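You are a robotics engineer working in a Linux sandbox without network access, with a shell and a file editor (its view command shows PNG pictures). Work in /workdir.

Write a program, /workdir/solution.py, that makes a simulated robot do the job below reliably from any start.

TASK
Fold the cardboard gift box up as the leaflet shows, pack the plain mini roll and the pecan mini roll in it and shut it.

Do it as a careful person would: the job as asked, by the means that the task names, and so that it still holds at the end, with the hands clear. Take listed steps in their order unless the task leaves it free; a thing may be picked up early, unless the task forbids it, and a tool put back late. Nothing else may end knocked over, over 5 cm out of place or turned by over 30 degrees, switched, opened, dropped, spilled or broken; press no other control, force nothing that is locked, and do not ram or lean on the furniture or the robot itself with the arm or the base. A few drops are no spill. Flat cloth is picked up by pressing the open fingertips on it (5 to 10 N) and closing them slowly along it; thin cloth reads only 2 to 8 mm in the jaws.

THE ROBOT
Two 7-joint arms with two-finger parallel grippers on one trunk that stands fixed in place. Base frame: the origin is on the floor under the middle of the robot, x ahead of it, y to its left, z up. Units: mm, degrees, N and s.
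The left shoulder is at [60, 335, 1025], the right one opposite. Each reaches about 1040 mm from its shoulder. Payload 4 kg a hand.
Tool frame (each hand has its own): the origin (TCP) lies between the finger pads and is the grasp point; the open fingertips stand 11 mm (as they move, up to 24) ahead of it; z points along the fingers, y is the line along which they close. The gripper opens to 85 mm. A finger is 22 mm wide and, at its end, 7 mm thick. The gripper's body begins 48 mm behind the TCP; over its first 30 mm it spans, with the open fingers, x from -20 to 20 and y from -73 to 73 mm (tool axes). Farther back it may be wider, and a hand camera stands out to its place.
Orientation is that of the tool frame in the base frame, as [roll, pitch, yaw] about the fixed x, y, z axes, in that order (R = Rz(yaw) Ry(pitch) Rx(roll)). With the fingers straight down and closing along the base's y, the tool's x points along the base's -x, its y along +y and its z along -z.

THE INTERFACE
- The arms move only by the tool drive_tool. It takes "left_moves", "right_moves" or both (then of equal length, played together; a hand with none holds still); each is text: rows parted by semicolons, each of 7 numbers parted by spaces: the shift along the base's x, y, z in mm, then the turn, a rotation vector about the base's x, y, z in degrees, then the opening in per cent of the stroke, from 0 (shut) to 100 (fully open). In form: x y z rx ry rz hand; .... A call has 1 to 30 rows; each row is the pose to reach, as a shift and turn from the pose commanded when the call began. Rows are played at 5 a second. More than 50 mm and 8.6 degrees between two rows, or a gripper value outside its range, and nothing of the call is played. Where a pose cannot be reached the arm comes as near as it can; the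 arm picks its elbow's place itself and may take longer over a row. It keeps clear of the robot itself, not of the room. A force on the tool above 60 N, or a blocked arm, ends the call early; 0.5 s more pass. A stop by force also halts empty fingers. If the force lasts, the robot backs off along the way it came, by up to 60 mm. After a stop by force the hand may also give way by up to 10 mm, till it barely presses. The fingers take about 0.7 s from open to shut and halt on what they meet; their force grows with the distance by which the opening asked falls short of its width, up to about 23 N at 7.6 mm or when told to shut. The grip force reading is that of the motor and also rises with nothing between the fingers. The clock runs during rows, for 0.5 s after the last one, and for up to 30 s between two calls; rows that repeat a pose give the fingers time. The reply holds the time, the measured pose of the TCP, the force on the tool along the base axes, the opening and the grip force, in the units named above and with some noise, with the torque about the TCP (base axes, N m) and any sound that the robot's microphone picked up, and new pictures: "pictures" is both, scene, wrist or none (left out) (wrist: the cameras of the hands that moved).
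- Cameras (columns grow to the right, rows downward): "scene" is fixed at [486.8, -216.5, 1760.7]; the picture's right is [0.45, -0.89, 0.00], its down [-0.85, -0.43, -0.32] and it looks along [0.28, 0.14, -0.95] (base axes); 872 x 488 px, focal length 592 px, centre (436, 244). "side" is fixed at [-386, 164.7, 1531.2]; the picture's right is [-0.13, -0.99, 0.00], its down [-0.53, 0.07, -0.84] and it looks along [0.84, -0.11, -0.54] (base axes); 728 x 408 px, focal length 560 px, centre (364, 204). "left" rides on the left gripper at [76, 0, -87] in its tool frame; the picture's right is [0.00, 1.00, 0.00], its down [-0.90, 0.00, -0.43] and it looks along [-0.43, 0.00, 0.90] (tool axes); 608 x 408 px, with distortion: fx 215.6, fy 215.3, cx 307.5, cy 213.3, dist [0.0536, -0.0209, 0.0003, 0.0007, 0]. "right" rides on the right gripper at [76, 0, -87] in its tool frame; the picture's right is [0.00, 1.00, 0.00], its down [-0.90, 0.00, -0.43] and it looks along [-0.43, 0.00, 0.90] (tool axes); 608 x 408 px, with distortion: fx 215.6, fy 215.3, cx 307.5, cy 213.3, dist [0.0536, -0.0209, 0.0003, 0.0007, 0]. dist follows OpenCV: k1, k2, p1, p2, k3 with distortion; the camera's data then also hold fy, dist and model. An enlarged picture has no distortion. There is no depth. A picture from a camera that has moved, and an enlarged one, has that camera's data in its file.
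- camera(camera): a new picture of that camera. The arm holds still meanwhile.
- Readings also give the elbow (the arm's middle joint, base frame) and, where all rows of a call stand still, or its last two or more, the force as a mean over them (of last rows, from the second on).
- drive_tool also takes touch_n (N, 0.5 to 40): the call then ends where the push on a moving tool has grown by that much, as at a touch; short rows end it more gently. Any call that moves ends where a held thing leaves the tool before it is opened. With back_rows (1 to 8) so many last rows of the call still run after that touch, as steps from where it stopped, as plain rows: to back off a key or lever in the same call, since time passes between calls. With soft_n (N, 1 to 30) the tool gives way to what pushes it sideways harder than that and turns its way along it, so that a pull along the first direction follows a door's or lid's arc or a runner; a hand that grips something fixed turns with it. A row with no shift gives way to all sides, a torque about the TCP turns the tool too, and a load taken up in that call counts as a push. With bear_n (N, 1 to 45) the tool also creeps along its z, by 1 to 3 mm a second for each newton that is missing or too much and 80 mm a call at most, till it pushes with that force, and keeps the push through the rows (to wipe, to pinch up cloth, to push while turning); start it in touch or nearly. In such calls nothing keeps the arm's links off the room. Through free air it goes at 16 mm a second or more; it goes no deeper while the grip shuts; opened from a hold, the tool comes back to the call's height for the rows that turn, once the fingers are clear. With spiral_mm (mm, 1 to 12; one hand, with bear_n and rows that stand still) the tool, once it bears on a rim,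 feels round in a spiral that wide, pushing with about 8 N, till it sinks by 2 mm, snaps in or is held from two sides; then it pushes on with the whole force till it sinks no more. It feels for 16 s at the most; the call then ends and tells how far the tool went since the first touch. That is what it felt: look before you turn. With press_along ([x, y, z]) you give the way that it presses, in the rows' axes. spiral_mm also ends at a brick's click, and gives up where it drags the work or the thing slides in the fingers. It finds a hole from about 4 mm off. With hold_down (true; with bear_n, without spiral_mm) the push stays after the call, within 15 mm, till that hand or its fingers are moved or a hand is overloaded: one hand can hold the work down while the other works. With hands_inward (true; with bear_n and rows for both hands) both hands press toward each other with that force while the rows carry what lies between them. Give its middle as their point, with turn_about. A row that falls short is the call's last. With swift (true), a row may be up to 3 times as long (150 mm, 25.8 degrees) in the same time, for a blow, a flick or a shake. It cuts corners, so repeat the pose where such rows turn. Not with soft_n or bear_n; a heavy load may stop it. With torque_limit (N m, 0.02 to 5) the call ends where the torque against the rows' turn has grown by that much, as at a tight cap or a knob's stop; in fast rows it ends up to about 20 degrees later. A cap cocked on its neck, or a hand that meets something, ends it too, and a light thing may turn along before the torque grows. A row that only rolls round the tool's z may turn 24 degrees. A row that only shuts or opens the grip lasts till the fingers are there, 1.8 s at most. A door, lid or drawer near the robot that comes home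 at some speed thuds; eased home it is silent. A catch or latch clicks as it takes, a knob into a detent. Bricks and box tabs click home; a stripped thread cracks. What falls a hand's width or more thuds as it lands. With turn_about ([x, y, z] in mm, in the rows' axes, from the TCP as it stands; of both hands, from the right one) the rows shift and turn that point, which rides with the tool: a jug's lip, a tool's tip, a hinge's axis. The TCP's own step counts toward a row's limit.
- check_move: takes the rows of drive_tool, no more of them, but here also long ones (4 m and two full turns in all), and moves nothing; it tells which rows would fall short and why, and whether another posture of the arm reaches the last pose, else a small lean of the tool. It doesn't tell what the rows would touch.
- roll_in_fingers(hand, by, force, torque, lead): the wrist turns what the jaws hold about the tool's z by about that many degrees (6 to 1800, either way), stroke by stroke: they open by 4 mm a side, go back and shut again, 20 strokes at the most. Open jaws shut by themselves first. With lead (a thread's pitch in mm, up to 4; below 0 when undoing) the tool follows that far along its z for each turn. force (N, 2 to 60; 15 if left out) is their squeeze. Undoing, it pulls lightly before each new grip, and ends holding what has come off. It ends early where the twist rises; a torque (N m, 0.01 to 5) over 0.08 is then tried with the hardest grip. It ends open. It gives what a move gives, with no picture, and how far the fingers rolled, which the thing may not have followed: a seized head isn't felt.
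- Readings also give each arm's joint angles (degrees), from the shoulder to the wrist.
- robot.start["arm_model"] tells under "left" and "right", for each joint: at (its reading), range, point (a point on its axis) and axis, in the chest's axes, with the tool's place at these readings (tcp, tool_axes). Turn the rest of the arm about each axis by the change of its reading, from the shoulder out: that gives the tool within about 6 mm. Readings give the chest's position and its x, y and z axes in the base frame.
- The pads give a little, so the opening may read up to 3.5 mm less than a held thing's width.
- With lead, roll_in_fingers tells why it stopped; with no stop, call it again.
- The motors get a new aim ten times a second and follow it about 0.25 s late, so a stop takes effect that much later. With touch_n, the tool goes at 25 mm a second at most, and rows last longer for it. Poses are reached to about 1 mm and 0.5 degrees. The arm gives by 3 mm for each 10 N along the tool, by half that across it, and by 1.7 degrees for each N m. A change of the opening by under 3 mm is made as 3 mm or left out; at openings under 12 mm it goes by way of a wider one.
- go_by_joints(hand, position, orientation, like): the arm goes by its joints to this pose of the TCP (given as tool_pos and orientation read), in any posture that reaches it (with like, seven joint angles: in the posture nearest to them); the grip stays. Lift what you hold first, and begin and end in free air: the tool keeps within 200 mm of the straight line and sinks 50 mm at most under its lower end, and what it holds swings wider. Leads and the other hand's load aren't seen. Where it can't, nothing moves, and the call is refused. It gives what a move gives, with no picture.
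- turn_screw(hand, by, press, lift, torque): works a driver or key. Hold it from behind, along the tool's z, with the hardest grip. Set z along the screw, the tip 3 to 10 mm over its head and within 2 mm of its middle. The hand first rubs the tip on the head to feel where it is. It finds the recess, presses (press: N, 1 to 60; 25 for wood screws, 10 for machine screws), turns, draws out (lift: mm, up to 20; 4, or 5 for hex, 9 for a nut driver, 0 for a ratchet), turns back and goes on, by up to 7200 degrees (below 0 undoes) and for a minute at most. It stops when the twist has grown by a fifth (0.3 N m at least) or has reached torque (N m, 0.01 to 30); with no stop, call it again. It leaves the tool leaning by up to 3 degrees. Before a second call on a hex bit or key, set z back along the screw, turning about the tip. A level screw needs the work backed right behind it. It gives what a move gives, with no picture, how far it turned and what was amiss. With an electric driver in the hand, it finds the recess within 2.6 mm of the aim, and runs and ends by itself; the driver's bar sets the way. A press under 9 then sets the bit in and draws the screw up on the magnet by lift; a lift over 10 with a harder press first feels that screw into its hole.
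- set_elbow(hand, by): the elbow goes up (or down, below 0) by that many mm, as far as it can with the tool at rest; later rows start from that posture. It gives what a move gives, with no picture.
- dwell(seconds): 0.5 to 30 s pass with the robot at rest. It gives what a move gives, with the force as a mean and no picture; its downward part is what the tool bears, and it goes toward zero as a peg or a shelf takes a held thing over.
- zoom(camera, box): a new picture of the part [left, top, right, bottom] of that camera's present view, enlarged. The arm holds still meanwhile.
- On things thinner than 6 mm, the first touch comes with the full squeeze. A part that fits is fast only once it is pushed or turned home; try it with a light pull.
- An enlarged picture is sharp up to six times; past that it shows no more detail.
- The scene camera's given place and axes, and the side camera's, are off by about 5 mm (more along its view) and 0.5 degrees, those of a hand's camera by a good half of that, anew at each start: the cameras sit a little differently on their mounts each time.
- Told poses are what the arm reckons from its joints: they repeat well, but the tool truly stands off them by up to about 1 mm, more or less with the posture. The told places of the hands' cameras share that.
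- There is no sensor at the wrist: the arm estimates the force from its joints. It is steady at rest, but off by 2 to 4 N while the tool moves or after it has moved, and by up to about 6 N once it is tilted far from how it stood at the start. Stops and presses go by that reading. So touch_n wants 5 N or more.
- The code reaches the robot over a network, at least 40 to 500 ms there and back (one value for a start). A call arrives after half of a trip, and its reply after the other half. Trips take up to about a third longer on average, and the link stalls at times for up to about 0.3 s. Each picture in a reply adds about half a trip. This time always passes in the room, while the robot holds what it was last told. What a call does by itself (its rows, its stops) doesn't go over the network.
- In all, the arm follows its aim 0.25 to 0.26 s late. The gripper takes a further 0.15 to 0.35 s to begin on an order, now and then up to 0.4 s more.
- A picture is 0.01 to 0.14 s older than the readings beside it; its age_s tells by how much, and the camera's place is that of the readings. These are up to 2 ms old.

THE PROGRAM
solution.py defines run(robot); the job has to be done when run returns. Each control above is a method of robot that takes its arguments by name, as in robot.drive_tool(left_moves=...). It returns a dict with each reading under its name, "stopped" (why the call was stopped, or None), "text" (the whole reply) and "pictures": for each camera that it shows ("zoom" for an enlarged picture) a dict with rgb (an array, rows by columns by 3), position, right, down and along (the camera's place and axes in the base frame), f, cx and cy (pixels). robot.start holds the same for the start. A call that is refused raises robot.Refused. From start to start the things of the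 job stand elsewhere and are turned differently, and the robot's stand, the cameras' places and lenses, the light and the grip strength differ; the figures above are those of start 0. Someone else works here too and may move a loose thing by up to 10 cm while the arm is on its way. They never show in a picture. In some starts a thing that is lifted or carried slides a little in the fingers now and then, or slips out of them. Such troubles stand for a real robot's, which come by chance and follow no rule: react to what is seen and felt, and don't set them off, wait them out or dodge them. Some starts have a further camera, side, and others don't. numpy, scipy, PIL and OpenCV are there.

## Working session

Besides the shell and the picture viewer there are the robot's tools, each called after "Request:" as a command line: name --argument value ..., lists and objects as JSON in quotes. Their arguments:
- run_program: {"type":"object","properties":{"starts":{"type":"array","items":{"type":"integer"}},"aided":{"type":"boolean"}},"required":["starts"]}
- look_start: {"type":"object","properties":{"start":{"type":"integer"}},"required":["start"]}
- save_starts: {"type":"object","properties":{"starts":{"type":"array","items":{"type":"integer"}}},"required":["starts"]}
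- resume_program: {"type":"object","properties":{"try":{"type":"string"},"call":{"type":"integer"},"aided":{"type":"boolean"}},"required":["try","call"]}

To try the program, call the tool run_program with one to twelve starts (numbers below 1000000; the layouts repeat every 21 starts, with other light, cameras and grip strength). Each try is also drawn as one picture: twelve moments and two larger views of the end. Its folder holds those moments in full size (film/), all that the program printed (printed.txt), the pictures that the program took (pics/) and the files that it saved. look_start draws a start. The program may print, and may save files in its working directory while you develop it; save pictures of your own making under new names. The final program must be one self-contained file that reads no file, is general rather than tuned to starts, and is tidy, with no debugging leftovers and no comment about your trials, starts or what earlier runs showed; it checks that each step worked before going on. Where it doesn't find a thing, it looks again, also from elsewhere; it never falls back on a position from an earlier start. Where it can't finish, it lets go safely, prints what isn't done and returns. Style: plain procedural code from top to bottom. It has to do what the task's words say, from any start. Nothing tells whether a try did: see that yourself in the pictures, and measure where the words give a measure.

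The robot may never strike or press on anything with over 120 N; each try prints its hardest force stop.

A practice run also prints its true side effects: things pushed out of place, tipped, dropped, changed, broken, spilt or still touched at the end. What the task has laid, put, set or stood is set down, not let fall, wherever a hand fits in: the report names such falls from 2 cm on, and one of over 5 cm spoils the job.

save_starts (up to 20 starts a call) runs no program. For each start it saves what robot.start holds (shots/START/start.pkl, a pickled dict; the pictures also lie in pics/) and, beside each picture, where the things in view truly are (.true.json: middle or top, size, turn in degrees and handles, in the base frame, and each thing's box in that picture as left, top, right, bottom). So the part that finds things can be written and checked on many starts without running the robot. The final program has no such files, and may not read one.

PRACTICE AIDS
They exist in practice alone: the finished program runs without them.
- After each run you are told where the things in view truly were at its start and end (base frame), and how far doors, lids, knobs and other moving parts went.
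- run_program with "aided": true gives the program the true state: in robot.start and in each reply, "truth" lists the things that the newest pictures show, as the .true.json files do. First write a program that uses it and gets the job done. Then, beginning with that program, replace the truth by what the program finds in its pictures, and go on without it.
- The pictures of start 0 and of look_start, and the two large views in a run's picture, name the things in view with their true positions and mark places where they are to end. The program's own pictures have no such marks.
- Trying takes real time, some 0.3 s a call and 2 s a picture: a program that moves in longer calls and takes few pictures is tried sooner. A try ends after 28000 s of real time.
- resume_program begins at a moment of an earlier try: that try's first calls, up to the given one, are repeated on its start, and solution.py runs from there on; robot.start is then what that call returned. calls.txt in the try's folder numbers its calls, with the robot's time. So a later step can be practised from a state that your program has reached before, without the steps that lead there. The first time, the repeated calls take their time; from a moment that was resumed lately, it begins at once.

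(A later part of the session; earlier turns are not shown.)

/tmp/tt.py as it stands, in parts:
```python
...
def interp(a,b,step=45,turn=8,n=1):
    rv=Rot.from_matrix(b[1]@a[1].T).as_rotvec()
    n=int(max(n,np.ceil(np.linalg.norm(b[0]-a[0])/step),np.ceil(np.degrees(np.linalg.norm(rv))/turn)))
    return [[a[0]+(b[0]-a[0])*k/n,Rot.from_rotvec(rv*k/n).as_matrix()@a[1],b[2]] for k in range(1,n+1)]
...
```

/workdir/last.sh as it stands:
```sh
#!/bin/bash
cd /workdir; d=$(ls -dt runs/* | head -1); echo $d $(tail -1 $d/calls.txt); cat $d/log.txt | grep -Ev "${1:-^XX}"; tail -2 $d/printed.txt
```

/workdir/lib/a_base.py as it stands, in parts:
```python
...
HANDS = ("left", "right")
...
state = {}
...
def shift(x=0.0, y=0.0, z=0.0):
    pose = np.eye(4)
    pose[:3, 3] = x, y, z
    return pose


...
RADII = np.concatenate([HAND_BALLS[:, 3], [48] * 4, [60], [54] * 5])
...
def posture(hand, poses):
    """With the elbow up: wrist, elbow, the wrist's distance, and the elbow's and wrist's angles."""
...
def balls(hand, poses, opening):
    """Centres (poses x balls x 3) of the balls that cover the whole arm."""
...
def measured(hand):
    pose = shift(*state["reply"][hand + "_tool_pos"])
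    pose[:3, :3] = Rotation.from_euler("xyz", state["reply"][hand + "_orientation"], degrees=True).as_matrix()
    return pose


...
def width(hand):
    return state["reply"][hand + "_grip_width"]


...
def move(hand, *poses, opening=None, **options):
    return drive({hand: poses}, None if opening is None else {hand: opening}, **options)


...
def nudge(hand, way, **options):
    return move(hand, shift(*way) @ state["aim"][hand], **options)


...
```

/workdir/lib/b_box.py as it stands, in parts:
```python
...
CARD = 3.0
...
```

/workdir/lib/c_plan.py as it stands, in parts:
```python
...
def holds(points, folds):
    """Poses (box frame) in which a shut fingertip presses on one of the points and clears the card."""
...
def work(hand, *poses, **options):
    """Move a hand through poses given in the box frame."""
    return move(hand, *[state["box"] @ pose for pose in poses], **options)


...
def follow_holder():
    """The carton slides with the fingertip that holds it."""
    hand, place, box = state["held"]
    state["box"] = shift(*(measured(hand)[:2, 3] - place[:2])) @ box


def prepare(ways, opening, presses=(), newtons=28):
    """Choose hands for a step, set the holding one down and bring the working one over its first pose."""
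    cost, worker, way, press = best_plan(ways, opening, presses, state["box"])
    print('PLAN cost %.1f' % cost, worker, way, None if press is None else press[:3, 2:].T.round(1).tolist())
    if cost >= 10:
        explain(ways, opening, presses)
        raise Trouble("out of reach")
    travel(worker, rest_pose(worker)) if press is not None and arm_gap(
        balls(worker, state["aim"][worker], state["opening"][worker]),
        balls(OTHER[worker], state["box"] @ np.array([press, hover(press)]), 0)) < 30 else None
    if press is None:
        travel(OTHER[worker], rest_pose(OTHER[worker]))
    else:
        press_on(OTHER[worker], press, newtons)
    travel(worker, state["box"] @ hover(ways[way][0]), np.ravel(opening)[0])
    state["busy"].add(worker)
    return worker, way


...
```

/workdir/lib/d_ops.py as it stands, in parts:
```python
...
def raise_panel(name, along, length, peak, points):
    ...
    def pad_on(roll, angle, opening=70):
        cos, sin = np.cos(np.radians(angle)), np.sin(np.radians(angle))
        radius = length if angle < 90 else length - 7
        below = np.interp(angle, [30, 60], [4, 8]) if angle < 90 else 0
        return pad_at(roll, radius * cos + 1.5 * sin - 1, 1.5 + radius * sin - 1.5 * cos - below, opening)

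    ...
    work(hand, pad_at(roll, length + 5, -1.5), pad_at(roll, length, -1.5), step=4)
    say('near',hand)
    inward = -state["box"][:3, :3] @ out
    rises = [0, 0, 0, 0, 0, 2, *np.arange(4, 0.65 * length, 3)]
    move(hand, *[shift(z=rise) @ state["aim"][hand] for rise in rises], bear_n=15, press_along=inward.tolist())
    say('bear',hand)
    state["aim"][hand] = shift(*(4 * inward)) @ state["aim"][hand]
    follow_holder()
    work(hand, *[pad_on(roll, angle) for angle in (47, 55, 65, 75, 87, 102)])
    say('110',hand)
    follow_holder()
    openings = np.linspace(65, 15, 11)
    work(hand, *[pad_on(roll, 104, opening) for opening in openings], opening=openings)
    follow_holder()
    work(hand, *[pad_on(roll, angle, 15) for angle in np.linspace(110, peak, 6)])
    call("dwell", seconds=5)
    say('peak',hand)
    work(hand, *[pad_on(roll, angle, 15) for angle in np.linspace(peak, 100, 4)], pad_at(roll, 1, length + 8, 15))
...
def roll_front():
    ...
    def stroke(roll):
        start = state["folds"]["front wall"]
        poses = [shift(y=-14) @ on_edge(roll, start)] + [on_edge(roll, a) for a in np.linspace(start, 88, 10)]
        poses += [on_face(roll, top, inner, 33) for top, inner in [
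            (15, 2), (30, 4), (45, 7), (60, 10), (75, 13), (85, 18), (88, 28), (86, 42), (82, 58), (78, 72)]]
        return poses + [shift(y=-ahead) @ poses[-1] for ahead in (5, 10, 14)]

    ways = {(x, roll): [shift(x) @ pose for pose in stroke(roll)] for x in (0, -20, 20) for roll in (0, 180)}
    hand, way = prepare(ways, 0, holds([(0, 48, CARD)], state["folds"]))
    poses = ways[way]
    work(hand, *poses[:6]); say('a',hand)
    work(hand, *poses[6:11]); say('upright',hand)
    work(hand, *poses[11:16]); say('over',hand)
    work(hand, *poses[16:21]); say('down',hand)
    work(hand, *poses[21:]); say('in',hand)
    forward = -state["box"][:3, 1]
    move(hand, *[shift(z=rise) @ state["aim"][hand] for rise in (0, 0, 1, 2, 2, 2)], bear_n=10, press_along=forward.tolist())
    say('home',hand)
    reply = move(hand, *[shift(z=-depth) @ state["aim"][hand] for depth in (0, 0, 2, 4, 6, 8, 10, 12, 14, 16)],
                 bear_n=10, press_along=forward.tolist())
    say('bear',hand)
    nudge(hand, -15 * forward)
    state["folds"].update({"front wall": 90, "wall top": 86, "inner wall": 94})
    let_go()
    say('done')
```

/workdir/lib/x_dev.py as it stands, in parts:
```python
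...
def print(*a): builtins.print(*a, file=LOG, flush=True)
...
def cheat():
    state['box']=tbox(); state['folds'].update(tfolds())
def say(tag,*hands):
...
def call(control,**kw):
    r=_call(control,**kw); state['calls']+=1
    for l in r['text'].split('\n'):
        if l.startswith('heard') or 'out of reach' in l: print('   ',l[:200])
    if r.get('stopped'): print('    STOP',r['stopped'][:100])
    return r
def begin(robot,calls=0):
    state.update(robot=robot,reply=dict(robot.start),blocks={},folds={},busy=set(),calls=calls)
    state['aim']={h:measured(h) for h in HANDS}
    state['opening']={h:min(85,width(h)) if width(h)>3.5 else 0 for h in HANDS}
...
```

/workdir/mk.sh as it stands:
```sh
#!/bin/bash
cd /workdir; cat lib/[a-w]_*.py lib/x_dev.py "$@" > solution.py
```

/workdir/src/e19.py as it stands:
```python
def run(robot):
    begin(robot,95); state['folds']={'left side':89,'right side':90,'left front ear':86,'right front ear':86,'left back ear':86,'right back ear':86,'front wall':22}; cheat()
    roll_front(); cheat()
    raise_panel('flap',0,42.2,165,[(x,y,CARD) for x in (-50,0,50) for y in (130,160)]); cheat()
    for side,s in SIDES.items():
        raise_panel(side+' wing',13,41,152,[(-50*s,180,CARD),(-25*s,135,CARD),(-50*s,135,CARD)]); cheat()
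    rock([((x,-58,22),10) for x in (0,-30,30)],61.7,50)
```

```bash
cd /workdir; python - <<'E'
s=open('/workdir/lib/d_ops.py').read()
s=s.replace('''    work(hand, *[pad_on(roll, angle) for angle in (47, 55, 65, 75, 87, 102)])
''','''    work(hand, *[pad_on(roll, angle) for angle in (47, 55, 65, 75)])
    state["aim"][hand] = measured(hand)
    follow_holder()
    work(hand, *[pad_on(roll, angle) for angle in (87, 95, 102)])
''')
s=s.replace("radius = length if angle < 90 else length - 7","radius = length if angle < 90 else length - 11").replace("np.interp(angle, [30, 60], [4, 8])","np.interp(angle, [30, 60, 80], [4, 8, 11])")
s=s.replace("(88, 28), (86, 42), (82, 58), (78, 72)]]","(88, 28), (90, 42), (92, 56), (94, 66)]]").replace("        return poses + [shift(y=-ahead) @ poses[-1] for ahead in (5, 10, 14)]\n","        return poses\n")
s=s.replace("for rise in (0, 0, 1, 2, 2, 2)], bear_n=10","for rise in (0,) * 10], bear_n=25")
s=s.replace('''holds([(0, 48, CARD)], state["folds"]))''','''holds([(0, 48, CARD)], state["folds"]), 36)''')
open('/workdir/lib/d_ops.py','w').write(s)
s=open('/workdir/lib/c_plan.py').read()
s=s.replace("0)) < 30 else None","0)) < 80 else None")
open('/workdir/lib/c_plan.py','w').write(s)
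s=open('/workdir/lib/x_dev.py').read()
s=s.replace("""    if r.get('stopped')""","""    if 'would meet' in r['text']:
        A,B=[balls(h,measured(h),width(h))[0] for h in HANDS]; D=np.linalg.norm(A[:,None]-B,axis=2)-RADII[:,None]-RADII
        print('    MEET',[(int(D.flat[k]),*map(int,np.unravel_index(k,D.shape))) for k in np.argsort(D,axis=None)[:4]],[round(posture(h,measured(h)[None])[1][0,2]-r[h+'_elbow'][2]) for h in HANDS])
    if r.get('stopped')""")
open('/workdir/lib/x_dev.py','w').write(s)
E
./mk.sh src/e19.py; python fake.py 9 | cut -c1-250 | tail -2
```

```text
PLAN cost 2.2 right (20, 180) [[-0.0, -0.7, -0.7], [0.0, 57.4, 28.0]]Traceback (most recent call last):
  File "/workdir/fake.py", line 33, in <module>
    try: G['run'](r)
         ~~~~~~~~^^^
  File "solution.py", line 661, in run
    roll_front(); cheat()
    ~~~~~~~~~~^^
  File "solution.py", line 589, in roll_front
    work(hand, *poses[21:]); say('in',hand)
    ~~~~^^^^^^^^^^^^^^^^^^^
  File "solution.py", line 404, in work
    return move(hand, *[state["box"] @ pose for pose in poses], **options)
  File "solution.py", line 223, in move
    return drive({hand: poses}, None if opening is None else {hand: opening}, **options)
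  File "solution.py", line 219, in drive
    return reply
           ^^^^^
UnboundLocalError: cannot access local variable 'reply' where it is not associated with a value
```

Request:
resume_program --try "036_start9" --call 95 --aided true

```text
start 9: the program crashed; ended at 230 s after 10 calls; force stops 0; side effects: gift box is still touched; gift box inner is still touched; picture: runs/038_start9/film.png
truly, at the start (base frame, mm): cardboard gift box middle [453.0, -201.0, 741.0], turned -28.0 degrees; plain mini roll middle [692.0, -737.0, 767.0], turned 148.0 degrees; cardboard gift box inside top [453.0, -199.0, 743.0], turned -28.0 degrees; pecan mini roll middle [557.0, -652.0, 767.0], turned 148.0 degrees; cardboard gift box left back ear middle [397.0, -74.0, 741.0], turned to 0.0 degrees (shut 90.0, open 0.0); cardboard gift box left lid wing middle [446.0, -5.0, 741.0], turned to 0.0 degrees (shut 90.0, open 0.0); cardboard gift box left side middle [356.0, -150.0, 741.0], turned to 0.0 degrees (shut 90.0, open 0.0); cardboard gift box back wall middle [493.0, -124.0, 741.0], turned to -0.0 degrees (shut 90.0, open 0.0); cardboard gift box lid middle [531.0, -53.0, 741.0], turned to -0.0 degrees (shut 90.0, open 0.0); cardboard gift box lid flap middle [566.0, 15.0, 741.0], turned to 0.0 degrees (shut 90.0, open 0.0); cardboard gift box inner wall middle [387.0, -326.0, 741.0], turned to -0.0 degrees (shut 90.0, open 0.0); cardboard gift box left front ear middle [316.0, -227.0, 741.0], turned to -0.0 degrees (shut 90.0, open 0.0); cardboard gift box wall top middle [399.0, -302.0, 741.0], turned to -0.0 degrees (shut 90.0, open 0.0); cardboard gift box right lid wing middle [618.0, -95.0, 741.0], turned to 0.0 degrees (shut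 90.0, open 0.0); cardboard gift box front wall middle [412.0, -277.0, 741.0], turned to -0.0 degrees (shut 90.0, open 0.0); cardboard gift box right back ear middle [588.0, -175.0, 741.0], turned to 0.0 degrees (shut 90.0, open 0.0)
truly, at the end (base frame, mm): cardboard gift box middle [455.0, -210.0, 741.0], turned -29.0 degrees; plain mini roll middle [692.0, -737.0, 767.0], turned 148.0 degrees; cardboard gift box inside top [456.0, -208.0, 743.0], turned -29.0 degrees; pecan mini roll middle [557.0, -652.0, 767.0], turned 148.0 degrees; cardboard gift box inner wall middle [434.0, -246.0, 769.0], turned to 50.9 degrees (shut 90.0, open 0.0); cardboard gift box wall top middle [427.0, -260.0, 790.0], turned to 97.8 degrees (shut 90.0, open 0.0); cardboard gift box back wall middle [497.0, -134.0, 742.0], turned to 0.3 degrees (shut 90.0, open 0.0); cardboard gift box front wall middle [425.0, -263.0, 766.0], turned to 90.3 degrees (shut 90.0, open 0.0); cardboard gift box right front ear middle [474.0, -287.0, 766.0], turned to 89.8 degrees (shut 90.0, open 0.0); cardboard gift box left back ear middle [435.0, -130.0, 766.0], turned to 86.9 degrees (shut 90.0, open 0.0); cardboard gift box right back ear middle [533.0, -185.0, 766.0], turned to 86.9 degrees (shut 90.0, open 0.0); cardboard gift box right side middle [528.0, -251.0, 766.0], turned to 90.0 degrees (shut 90.0, open 0.0); cardboard gift box left front ear middle [379.0, -234.0, 766.0], turned to 89.8 degrees (shut 90.0, open 0.0); cardboard gift box left side middle [382.0, -168.0, 766.0], turned to 90.0 degrees (shut 90.0, open 0.0); cardboard gift box lid middle [537.0, -64.0, 742.0], turned to -0.3 degrees (shut 90.0, open 0.0); cardboard gift box left lid wing middle [453.0, -14.0, 742.0], turned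 to 0.1 degrees (shut 90.0, open 0.0)
truly, parts that move: cardboard gift box left back ear turns from 90 (shut) to 0 (open) degrees: 0 at the start, 0 to 86.9 on the way, 86.9 at the end; cardboard gift box left lid wing turns from 90 (shut) to 0 (open) degrees: 0 at the start, 0 to 0.1 on the way, 0.1 at the end; cardboard gift box left side turns from 90 (shut) to 0 (open) degrees: 0 at the start, 0 to 90 on the way, 90 at the end; cardboard gift box back wall turns from 90 (shut) to 0 (open) degrees: -0 at the start, -0 to 0.3 on the way, 0.3 at the end; cardboard gift box lid turns from 90 (shut) to 0 (open) degrees: -0 at the start, -0.3 to -0 on the way, -0.3 at the end; cardboard gift box lid flap turns from 90 (shut) to 0 (open) degrees: 0 at the start, 0 to 0 on the way, 0 at the end; cardboard gift box inner wall turns from 90 (shut) to 0 (open) degrees: -0 at the start, -0 to 50.9 on the way, 50.9 at the end; cardboard gift box left front ear turns from 90 (shut) to 0 (open) degrees: -0 at the start, -0 to 90 on the way, 89.8 at the end
Traceback (most recent call last):
  File "solution.py", line 661, in run
    roll_front(); cheat()
    ~~~~~~~~~~^^
  File "solution.py", line 589, in roll_front
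    work(hand, *poses[21:]); say('in',hand)
    ~~~~^^^^^^^^^^^^^^^^^^^
  File "solution.py", line 404, in work
    return move(hand, *[state["box"] @ pose for pose in poses], **options)
  File "solution.py", line 223, in move
    return drive({hand: poses}, None if opening is None else {hand: opening}, **options)
  File "solution.py", line 219, in drive
    return reply
           ^^^^^
UnboundLocalError: cannot access local variable 'reply' where it is not associated with a value
```

```bash
cd /workdir; ./last.sh '^(near|110|PLAN|a |upright)'
```

```text
runs/038_start9 105 229.9 s drive_tool
over #104 | r[ 20. -22.  80.] e[0.3 0.8 0.9] F[-1.6 -1.   0.7] w0.0 | box[ 3. -2.  1.] y0 t0 IW=11 WT=75 FW=90
down #105 | r[ 20. -26.  46.] e[-0.   4.1  1.8] F[-0.9  5.1 -0.2] w0.0 | box[ 3. -2.  1.] y0 t0 IW=51 WT=98
           ^^^^^
UnboundLocalError: cannot access local variable 'reply' where it is not associated with a value
```

```bash
cd /workdir; cat > mk.sh <<'E'
#!/bin/bash
# usage: mk.sh main.py [start for the dry run]
cd /workdir; cat lib/[a-w]_*.py lib/x_dev.py $1 > solution.py
if [ -n "$2" ]; then python fake.py $2 > /tmp/fake.txt 2>&1; if grep -qE 'Traceback|TROUBLE' /tmp/fake.txt; then tail -12 /tmp/fake.txt | cut -c1-220; mv solution.py /tmp/bad.py; else tail -1 /tmp/fake.txt; fi; fi
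E
sed -i "/poses\[21:\]/d" lib/d_ops.py; ./mk.sh src/e19.py 9
```

```text
start 9 calls 77 sim 185 cpu 1.0
```

Request:
resume_program --try "036_start9" --call 95 --aided true

```text
start 9: the program crashed; ended at 338 s after 57 calls; force stops 0; side effects: none; picture: runs/039_start9/film.png
truly, at the start (base frame, mm): cardboard gift box middle [453.0, -201.0, 741.0], turned -28.0 degrees; plain mini roll middle [692.0, -737.0, 767.0], turned 148.0 degrees; cardboard gift box inside top [453.0, -199.0, 743.0], turned -28.0 degrees; pecan mini roll middle [557.0, -652.0, 767.0], turned 148.0 degrees; cardboard gift box left back ear middle [397.0, -74.0, 741.0], turned to 0.0 degrees (shut 90.0, open 0.0); cardboard gift box left lid wing middle [446.0, -5.0, 741.0], turned to 0.0 degrees (shut 90.0, open 0.0); cardboard gift box left side middle [356.0, -150.0, 741.0], turned to 0.0 degrees (shut 90.0, open 0.0); cardboard gift box back wall middle [493.0, -124.0, 741.0], turned to -0.0 degrees (shut 90.0, open 0.0); cardboard gift box lid middle [531.0, -53.0, 741.0], turned to -0.0 degrees (shut 90.0, open 0.0); cardboard gift box lid flap middle [566.0, 15.0, 741.0], turned to 0.0 degrees (shut 90.0, open 0.0); cardboard gift box inner wall middle [387.0, -326.0, 741.0], turned to -0.0 degrees (shut 90.0, open 0.0); cardboard gift box left front ear middle [316.0, -227.0, 741.0], turned to -0.0 degrees (shut 90.0, open 0.0); cardboard gift box wall top middle [399.0, -302.0, 741.0], turned to -0.0 degrees (shut 90.0, open 0.0); cardboard gift box right lid wing middle [618.0, -95.0, 741.0], turned to 0.0 degrees (shut 90.0, open 0.0); cardboard gift box front wall middle [412.0, -277.0, 741.0], turned to -0.0 degrees (shut 90.0, open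 0.0); cardboard gift box right back ear middle [588.0, -175.0, 741.0], turned to 0.0 degrees (shut 90.0, open 0.0)
truly, at the end (base frame, mm): cardboard gift box middle [441.0, -238.0, 742.0], turned -32.0 degrees; plain mini roll middle [692.0, -737.0, 767.0], turned 148.0 degrees; cardboard gift box inside top [442.0, -236.0, 743.0], turned -32.0 degrees; pecan mini roll middle [557.0, -652.0, 767.0], turned 148.0 degrees; cardboard gift box left lid wing middle [465.0, -52.0, 759.0], turned to 94.5 degrees (shut 90.0, open 0.0); cardboard gift box left back ear middle [425.0, -157.0, 766.0], turned to 86.6 degrees (shut 90.0, open 0.0); cardboard gift box lid middle [530.0, -96.0, 742.0], turned to 0.1 degrees (shut 90.0, open 0.0); cardboard gift box back wall middle [487.0, -165.0, 742.0], turned to -0.1 degrees (shut 90.0, open 0.0); cardboard gift box lid flap middle [558.0, -52.0, 761.0], turned to 101.4 degrees (shut 90.0, open 0.0); cardboard gift box left side middle [370.0, -193.0, 766.0], turned to 89.9 degrees (shut 90.0, open 0.0); cardboard gift box right back ear middle [521.0, -217.0, 766.0], turned to 86.5 degrees (shut 90.0, open 0.0); cardboard gift box left front ear middle [363.0, -260.0, 766.0], turned to 87.1 degrees (shut 90.0, open 0.0); cardboard gift box right lid wing middle [614.0, -145.0, 742.0], turned to 0.4 degrees (shut 90.0, open 0.0); cardboard gift box inner wall middle [403.0, -300.0, 801.0], turned to 34.5 degrees (shut 90.0, open 0.0); cardboard gift box right side middle [513.0, -282.0, 766.0], turned to 89.9 degrees (shut 90.0, open 0.0); cardboard gift box front wall middle [400.0, -304.0, 760.0], turned to 49.7 degrees (shut 90.0, open 0.0)
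truly, parts that move: cardboard gift box left back ear turns from 90 (shut) to 0 (open) degrees: 0 at the start, 0 to 86.9 on the way, 86.6 at the end; cardboard gift box left lid wing turns from 90 (shut) to 0 (open) degrees: 0 at the start, 0 to 160.9 on the way, 94.5 at the end; cardboard gift box left side turns from 90 (shut) to 0 (open) degrees: 0 at the start, 0 to 90 on the way, 89.9 at the end; cardboard gift box back wall turns from 90 (shut) to 0 (open) degrees: -0 at the start, -0.2 to 0.5 on the way, -0.1 at the end; cardboard gift box lid turns from 90 (shut) to 0 (open) degrees: -0 at the start, -0.5 to 0.2 on the way, 0.1 at the end; cardboard gift box lid flap turns from 90 (shut) to 0 (open) degrees: 0 at the start, 0 to 172 on the way, 101.4 at the end; cardboard gift box inner wall turns from 90 (shut) to 0 (open) degrees: -0 at the start, -0 to 64 on the way, 34.5 at the end; cardboard gift box left front ear turns from 90 (shut) to 0 (open) degrees: -0 at the start, -0 to 90 on the way, 87.1 at the end
Traceback (most recent call last):
  File "solution.py", line 663, in run
    raise_panel(side+' wing',13,41,152,[(-50*s,180,CARD),(-25*s,135,CARD),(-50*s,135,CARD)]); cheat()
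    ~~~~~~~~~~~^^^^^^^^^^^^^^^^^^^^^^^^^^^^^^^^^^^^^^^^^^^^^^^^^^^^^^^^^^^^^^^^^^^^^^^^^^^^^
  File "solution.py", line 477, in raise_panel
    hand, roll = prepare(ways, (70, 70, 15), holds(points, state["folds"]))
                 ~~~~~~~^^^^^^^^^^^^^^^^^^^^^^^^^^^^^^^^^^^^^^^^^^^^^^^^^^^
  File "solution.py", line 447, in prepare
    press_on(OTHER[worker], press, newtons)
    ~~~~~~~~^^^^^^^^^^^^^^^^^^^^^^^^^^^^^^^
  File "solution.py", line 421, in press_on
    travel(hand, state["box"] @ hover(pose), 0)
    ~~~~~~^^^^^^^^^^^^^^^^^^^^^^^^^^^^^^^^^^^^^
  File "solution.py", line 286, in travel
    move(hand, *poses[first:first + 15], opening=opening)
    ~~~~^^^^^^^^^^^^^^^^^^^^^^^^^^^^^^^^^^^^^^^^^^^^^^^^^
  File "solution.py", line 223, in move
    return drive({hand: poses}, None if opening is None else {hand: opening}, **options)
  File "solution.py", line 216, in drive
    raise Trouble("a move ended early: %s" % (reply["stopped"] or "out of reach"))
<run_path>.Trouble: a move ended early: out of reach
```

```bash
cd /workdir; ./last.sh '^(near|110|PLAN|a |upright)'
```

```text
runs/039_start9 152 338.4 s drive_tool
over #104 | r[ 20. -22.  80.] e[0.3 0.8 0.9] F[-1.6 -1.   0.7] w0.0 | box[ 3. -2.  1.] y0 t0 IW=11 WT=75 FW=90
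down #105 | r[ 20. -26.  46.] e[-0.   4.1  1.8] F[-0.9  5.1 -0.2] w0.0 | box[ 3. -2.  1.] y0 t0 IW=51 WT=98
home #106 | r[ 21. -46.  50.] e[0. 0. 0.] F[-5.7 20.9  7.1] w0.0 | box[  4. -11.   1.] y0 t0 WT=96 IW=64 FW=89
bear #107 | r[ 22. -41.  36.] e[0. 0. 0.] F[-1.9 11.6 13.6] w0.0 | box[  3. -12.   1.] y0 t0
done #110 | box[  3. -32.   1.] y-1 t0 IW=34 RFE=87 WT=55 FW=50 LFE=87
bear #120 | l[  1. 218.  43.] e[0. 0. 0.] F[4.6 9.4 3.1] w72.0 | box[-1. -0.  2.] y-1 t0 FL=39
peak #125 | l[ -1. 179.  32.] e[-0.9 -7.8 -3.7] F[ 0.3 -0.4  5.5] w15.7 | box[-1. -0.  2.] y-1 t0 FL=172
done #128 | box[-1. -0.  2.] y-1 t0 FL=102
bear #141 | l[-72. 185.  40.] e[0. 0. 0.] F[-9.8  4.3  1.6] w72.3 | box[4. 1. 2.] y0 t0 LW=34
peak #146 | l[-44. 181.  37.] e[ 2.5 -2.2 -4.5] F[-1.8  3.2  4.2] w15.4 | box[-1.  0.  2.] y0 t0 LW=161
done #149 | box[-2. -1.  2.] y0 t0 LW=94
    left hand out of reach, approached as far as the arm can: row 14 (row 14: the arm would meet the other arm; short by 8.0 mm and 0.0 degrees)
    MEET [(-7, 12, 5), (11, 12, 3), (12, 12, 6), (14, 12, 7)] [33, 0]
    raise Trouble("a move ended early: %s" % (reply["stopped"] or "out of reach"))
<run_path>.Trouble: a move ended early: out of reach
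```

```bash
cd /workdir; cat > src/e20.py <<'E'
def run(robot):
    begin(robot,105); cheat(); hand='right'
    forward = -state["box"][:3, 1]
    state['aim'][hand]=shift(*(3*forward))@measured(hand)
    nudge(hand,-2*forward-5*Z); nudge(hand,5*forward-4*Z); say('low',hand)
    for k in range(3):
        move(hand, *[shift(z=rise) @ state["aim"][hand] for rise in ((0,0,0,0,1,2,3,4) if k==0 else (0,1,2,3,3))], bear_n=25, press_along=forward.tolist())
        say('home',hand)
        state['aim'][hand]=shift(*(8*forward))@measured(hand)
E
./mk.sh src/e20.py
```

```text
(no output)
```

Request:
resume_program --try "039_start9" --call 105 --aided true

```text
start 9: the program ran to its end; ended at 237 s after 5 calls; force stops 0; side effects: gift box is still touched; gift box inner is still touched; picture: runs/040_start9/film.png
truly, at the start (base frame, mm): cardboard gift box middle [453.0, -201.0, 741.0], turned -28.0 degrees; plain mini roll middle [692.0, -737.0, 767.0], turned 148.0 degrees; cardboard gift box inside top [453.0, -199.0, 743.0], turned -28.0 degrees; pecan mini roll middle [557.0, -652.0, 767.0], turned 148.0 degrees; cardboard gift box left back ear middle [397.0, -74.0, 741.0], turned to 0.0 degrees (shut 90.0, open 0.0); cardboard gift box left lid wing middle [446.0, -5.0, 741.0], turned to 0.0 degrees (shut 90.0, open 0.0); cardboard gift box left side middle [356.0, -150.0, 741.0], turned to 0.0 degrees (shut 90.0, open 0.0); cardboard gift box back wall middle [493.0, -124.0, 741.0], turned to -0.0 degrees (shut 90.0, open 0.0); cardboard gift box lid middle [531.0, -53.0, 741.0], turned to -0.0 degrees (shut 90.0, open 0.0); cardboard gift box lid flap middle [566.0, 15.0, 741.0], turned to 0.0 degrees (shut 90.0, open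 0.0); cardboard gift box inner wall middle [387.0, -326.0, 741.0], turned to -0.0 degrees (shut 90.0, open 0.0); cardboard gift box left front ear middle [316.0, -227.0, 741.0], turned to -0.0 degrees (shut 90.0, open 0.0); cardboard gift box wall top middle [399.0, -302.0, 741.0], turned to -0.0 degrees (shut 90.0, open 0.0); cardboard gift box right lid wing middle [618.0, -95.0, 741.0], turned to 0.0 degrees (shut 90.0, open 0.0); cardboard gift box front wall middle [412.0, -277.0, 741.0], turned to -0.0 degrees (shut 90.0, open 0.0); cardboard gift box right back ear middle [588.0, -175.0, 741.0], turned to 0.0 degrees (shut 90.0, open 0.0)
truly, at the end (base frame, mm): cardboard gift box middle [443.0, -228.0, 741.0], turned -33.0 degrees; plain mini roll middle [692.0, -737.0, 767.0], turned 148.0 degrees; cardboard gift box inside top [444.0, -227.0, 743.0], turned -33.0 degrees; pecan mini roll middle [557.0, -652.0, 767.0], turned 148.0 degrees; cardboard gift box back wall middle [490.0, -156.0, 742.0], turned to 0.4 degrees (shut 90.0, open 0.0); cardboard gift box wall top middle [411.0, -278.0, 790.0], turned to 94.4 degrees (shut 90.0, open 0.0); cardboard gift box inner wall middle [417.0, -268.0, 768.0], turned to 65.7 degrees (shut 90.0, open 0.0); cardboard gift box front wall middle [409.0, -280.0, 766.0], turned to 88.7 degrees (shut 90.0, open 0.0); cardboard gift box right front ear middle [457.0, -307.0, 766.0], turned to 89.5 degrees (shut 90.0, open 0.0); cardboard gift box left back ear middle [428.0, -147.0, 766.0], turned to 86.7 degrees (shut 90.0, open 0.0); cardboard gift box right back ear middle [523.0, -209.0, 766.0], turned to 86.7 degrees (shut 90.0, open 0.0); cardboard gift box right side middle [513.0, -274.0, 766.0], turned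 to 90.0 degrees (shut 90.0, open 0.0); cardboard gift box left front ear middle [365.0, -247.0, 766.0], turned to 89.5 degrees (shut 90.0, open 0.0); cardboard gift box lid middle [535.0, -88.0, 742.0], turned to -0.5 degrees (shut 90.0, open 0.0); cardboard gift box left side middle [373.0, -183.0, 766.0], turned to 90.0 degrees (shut 90.0, open 0.0); cardboard gift box left lid wing middle [455.0, -33.0, 742.0], turned to 0.1 degrees (shut 90.0, open 0.0)
truly, parts that move: cardboard gift box left back ear turns from 90 (shut) to 0 (open) degrees: 0 at the start, 0 to 86.9 on the way, 86.7 at the end; cardboard gift box left lid wing turns from 90 (shut) to 0 (open) degrees: 0 at the start, 0 to 0.1 on the way, 0.1 at the end; cardboard gift box left side turns from 90 (shut) to 0 (open) degrees: 0 at the start, 0 to 90 on the way, 90 at the end; cardboard gift box back wall turns from 90 (shut) to 0 (open) degrees: -0 at the start, -0 to 0.4 on the way, 0.4 at the end; cardboard gift box lid turns from 90 (shut) to 0 (open) degrees: -0 at the start, -0.5 to -0 on the way, -0.5 at the end; cardboard gift box lid flap turns from 90 (shut) to 0 (open) degrees: 0 at the start, 0 to 0 on the way, 0 at the end; cardboard gift box inner wall turns from 90 (shut) to 0 (open) degrees: -0 at the start, -0 to 65.7 on the way, 65.7 at the end; cardboard gift box left front ear turns from 90 (shut) to 0 (open) degrees: -0 at the start, -0 to 90 on the way, 89.5 at the end
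```

```bash
cd /workdir; ./last.sh '^(near|110|PLAN|a |upright)'
```

```text
runs/040_start9 110 237.2 s drive_tool
low #107 | r[ 17. -27.  38.] e[0.4 3.7 1.6] F[-2.3  4.3  4.4] w0.0 | box[ 0. -0.  1.] y0 t0 IW=59 WT=98 FW=90 RFE=90 LBE=87 RBE=87 RS=90 LFE=90 LS=90
home #108 | r[ 17. -44.  44.] e[0. 0. 0.] F[-3.  20.3  3.1] w0.0 | box[ -1. -11.   1.] y-1 t0 IW=64 WT=95 FW=89
home #109 | r[ 17. -50.  47.] e[0. 0. 0.] F[-4.  20.8  4.6] w0.0 | box[ -0. -16.   1.] y-2 t0
home #110 | r[ 17. -58.  50.] e[0. 0. 0.] F[-4.9 17.   4.7] w0.0 | box[ -1. -22.   1.] y-3 t0 IW=66
```

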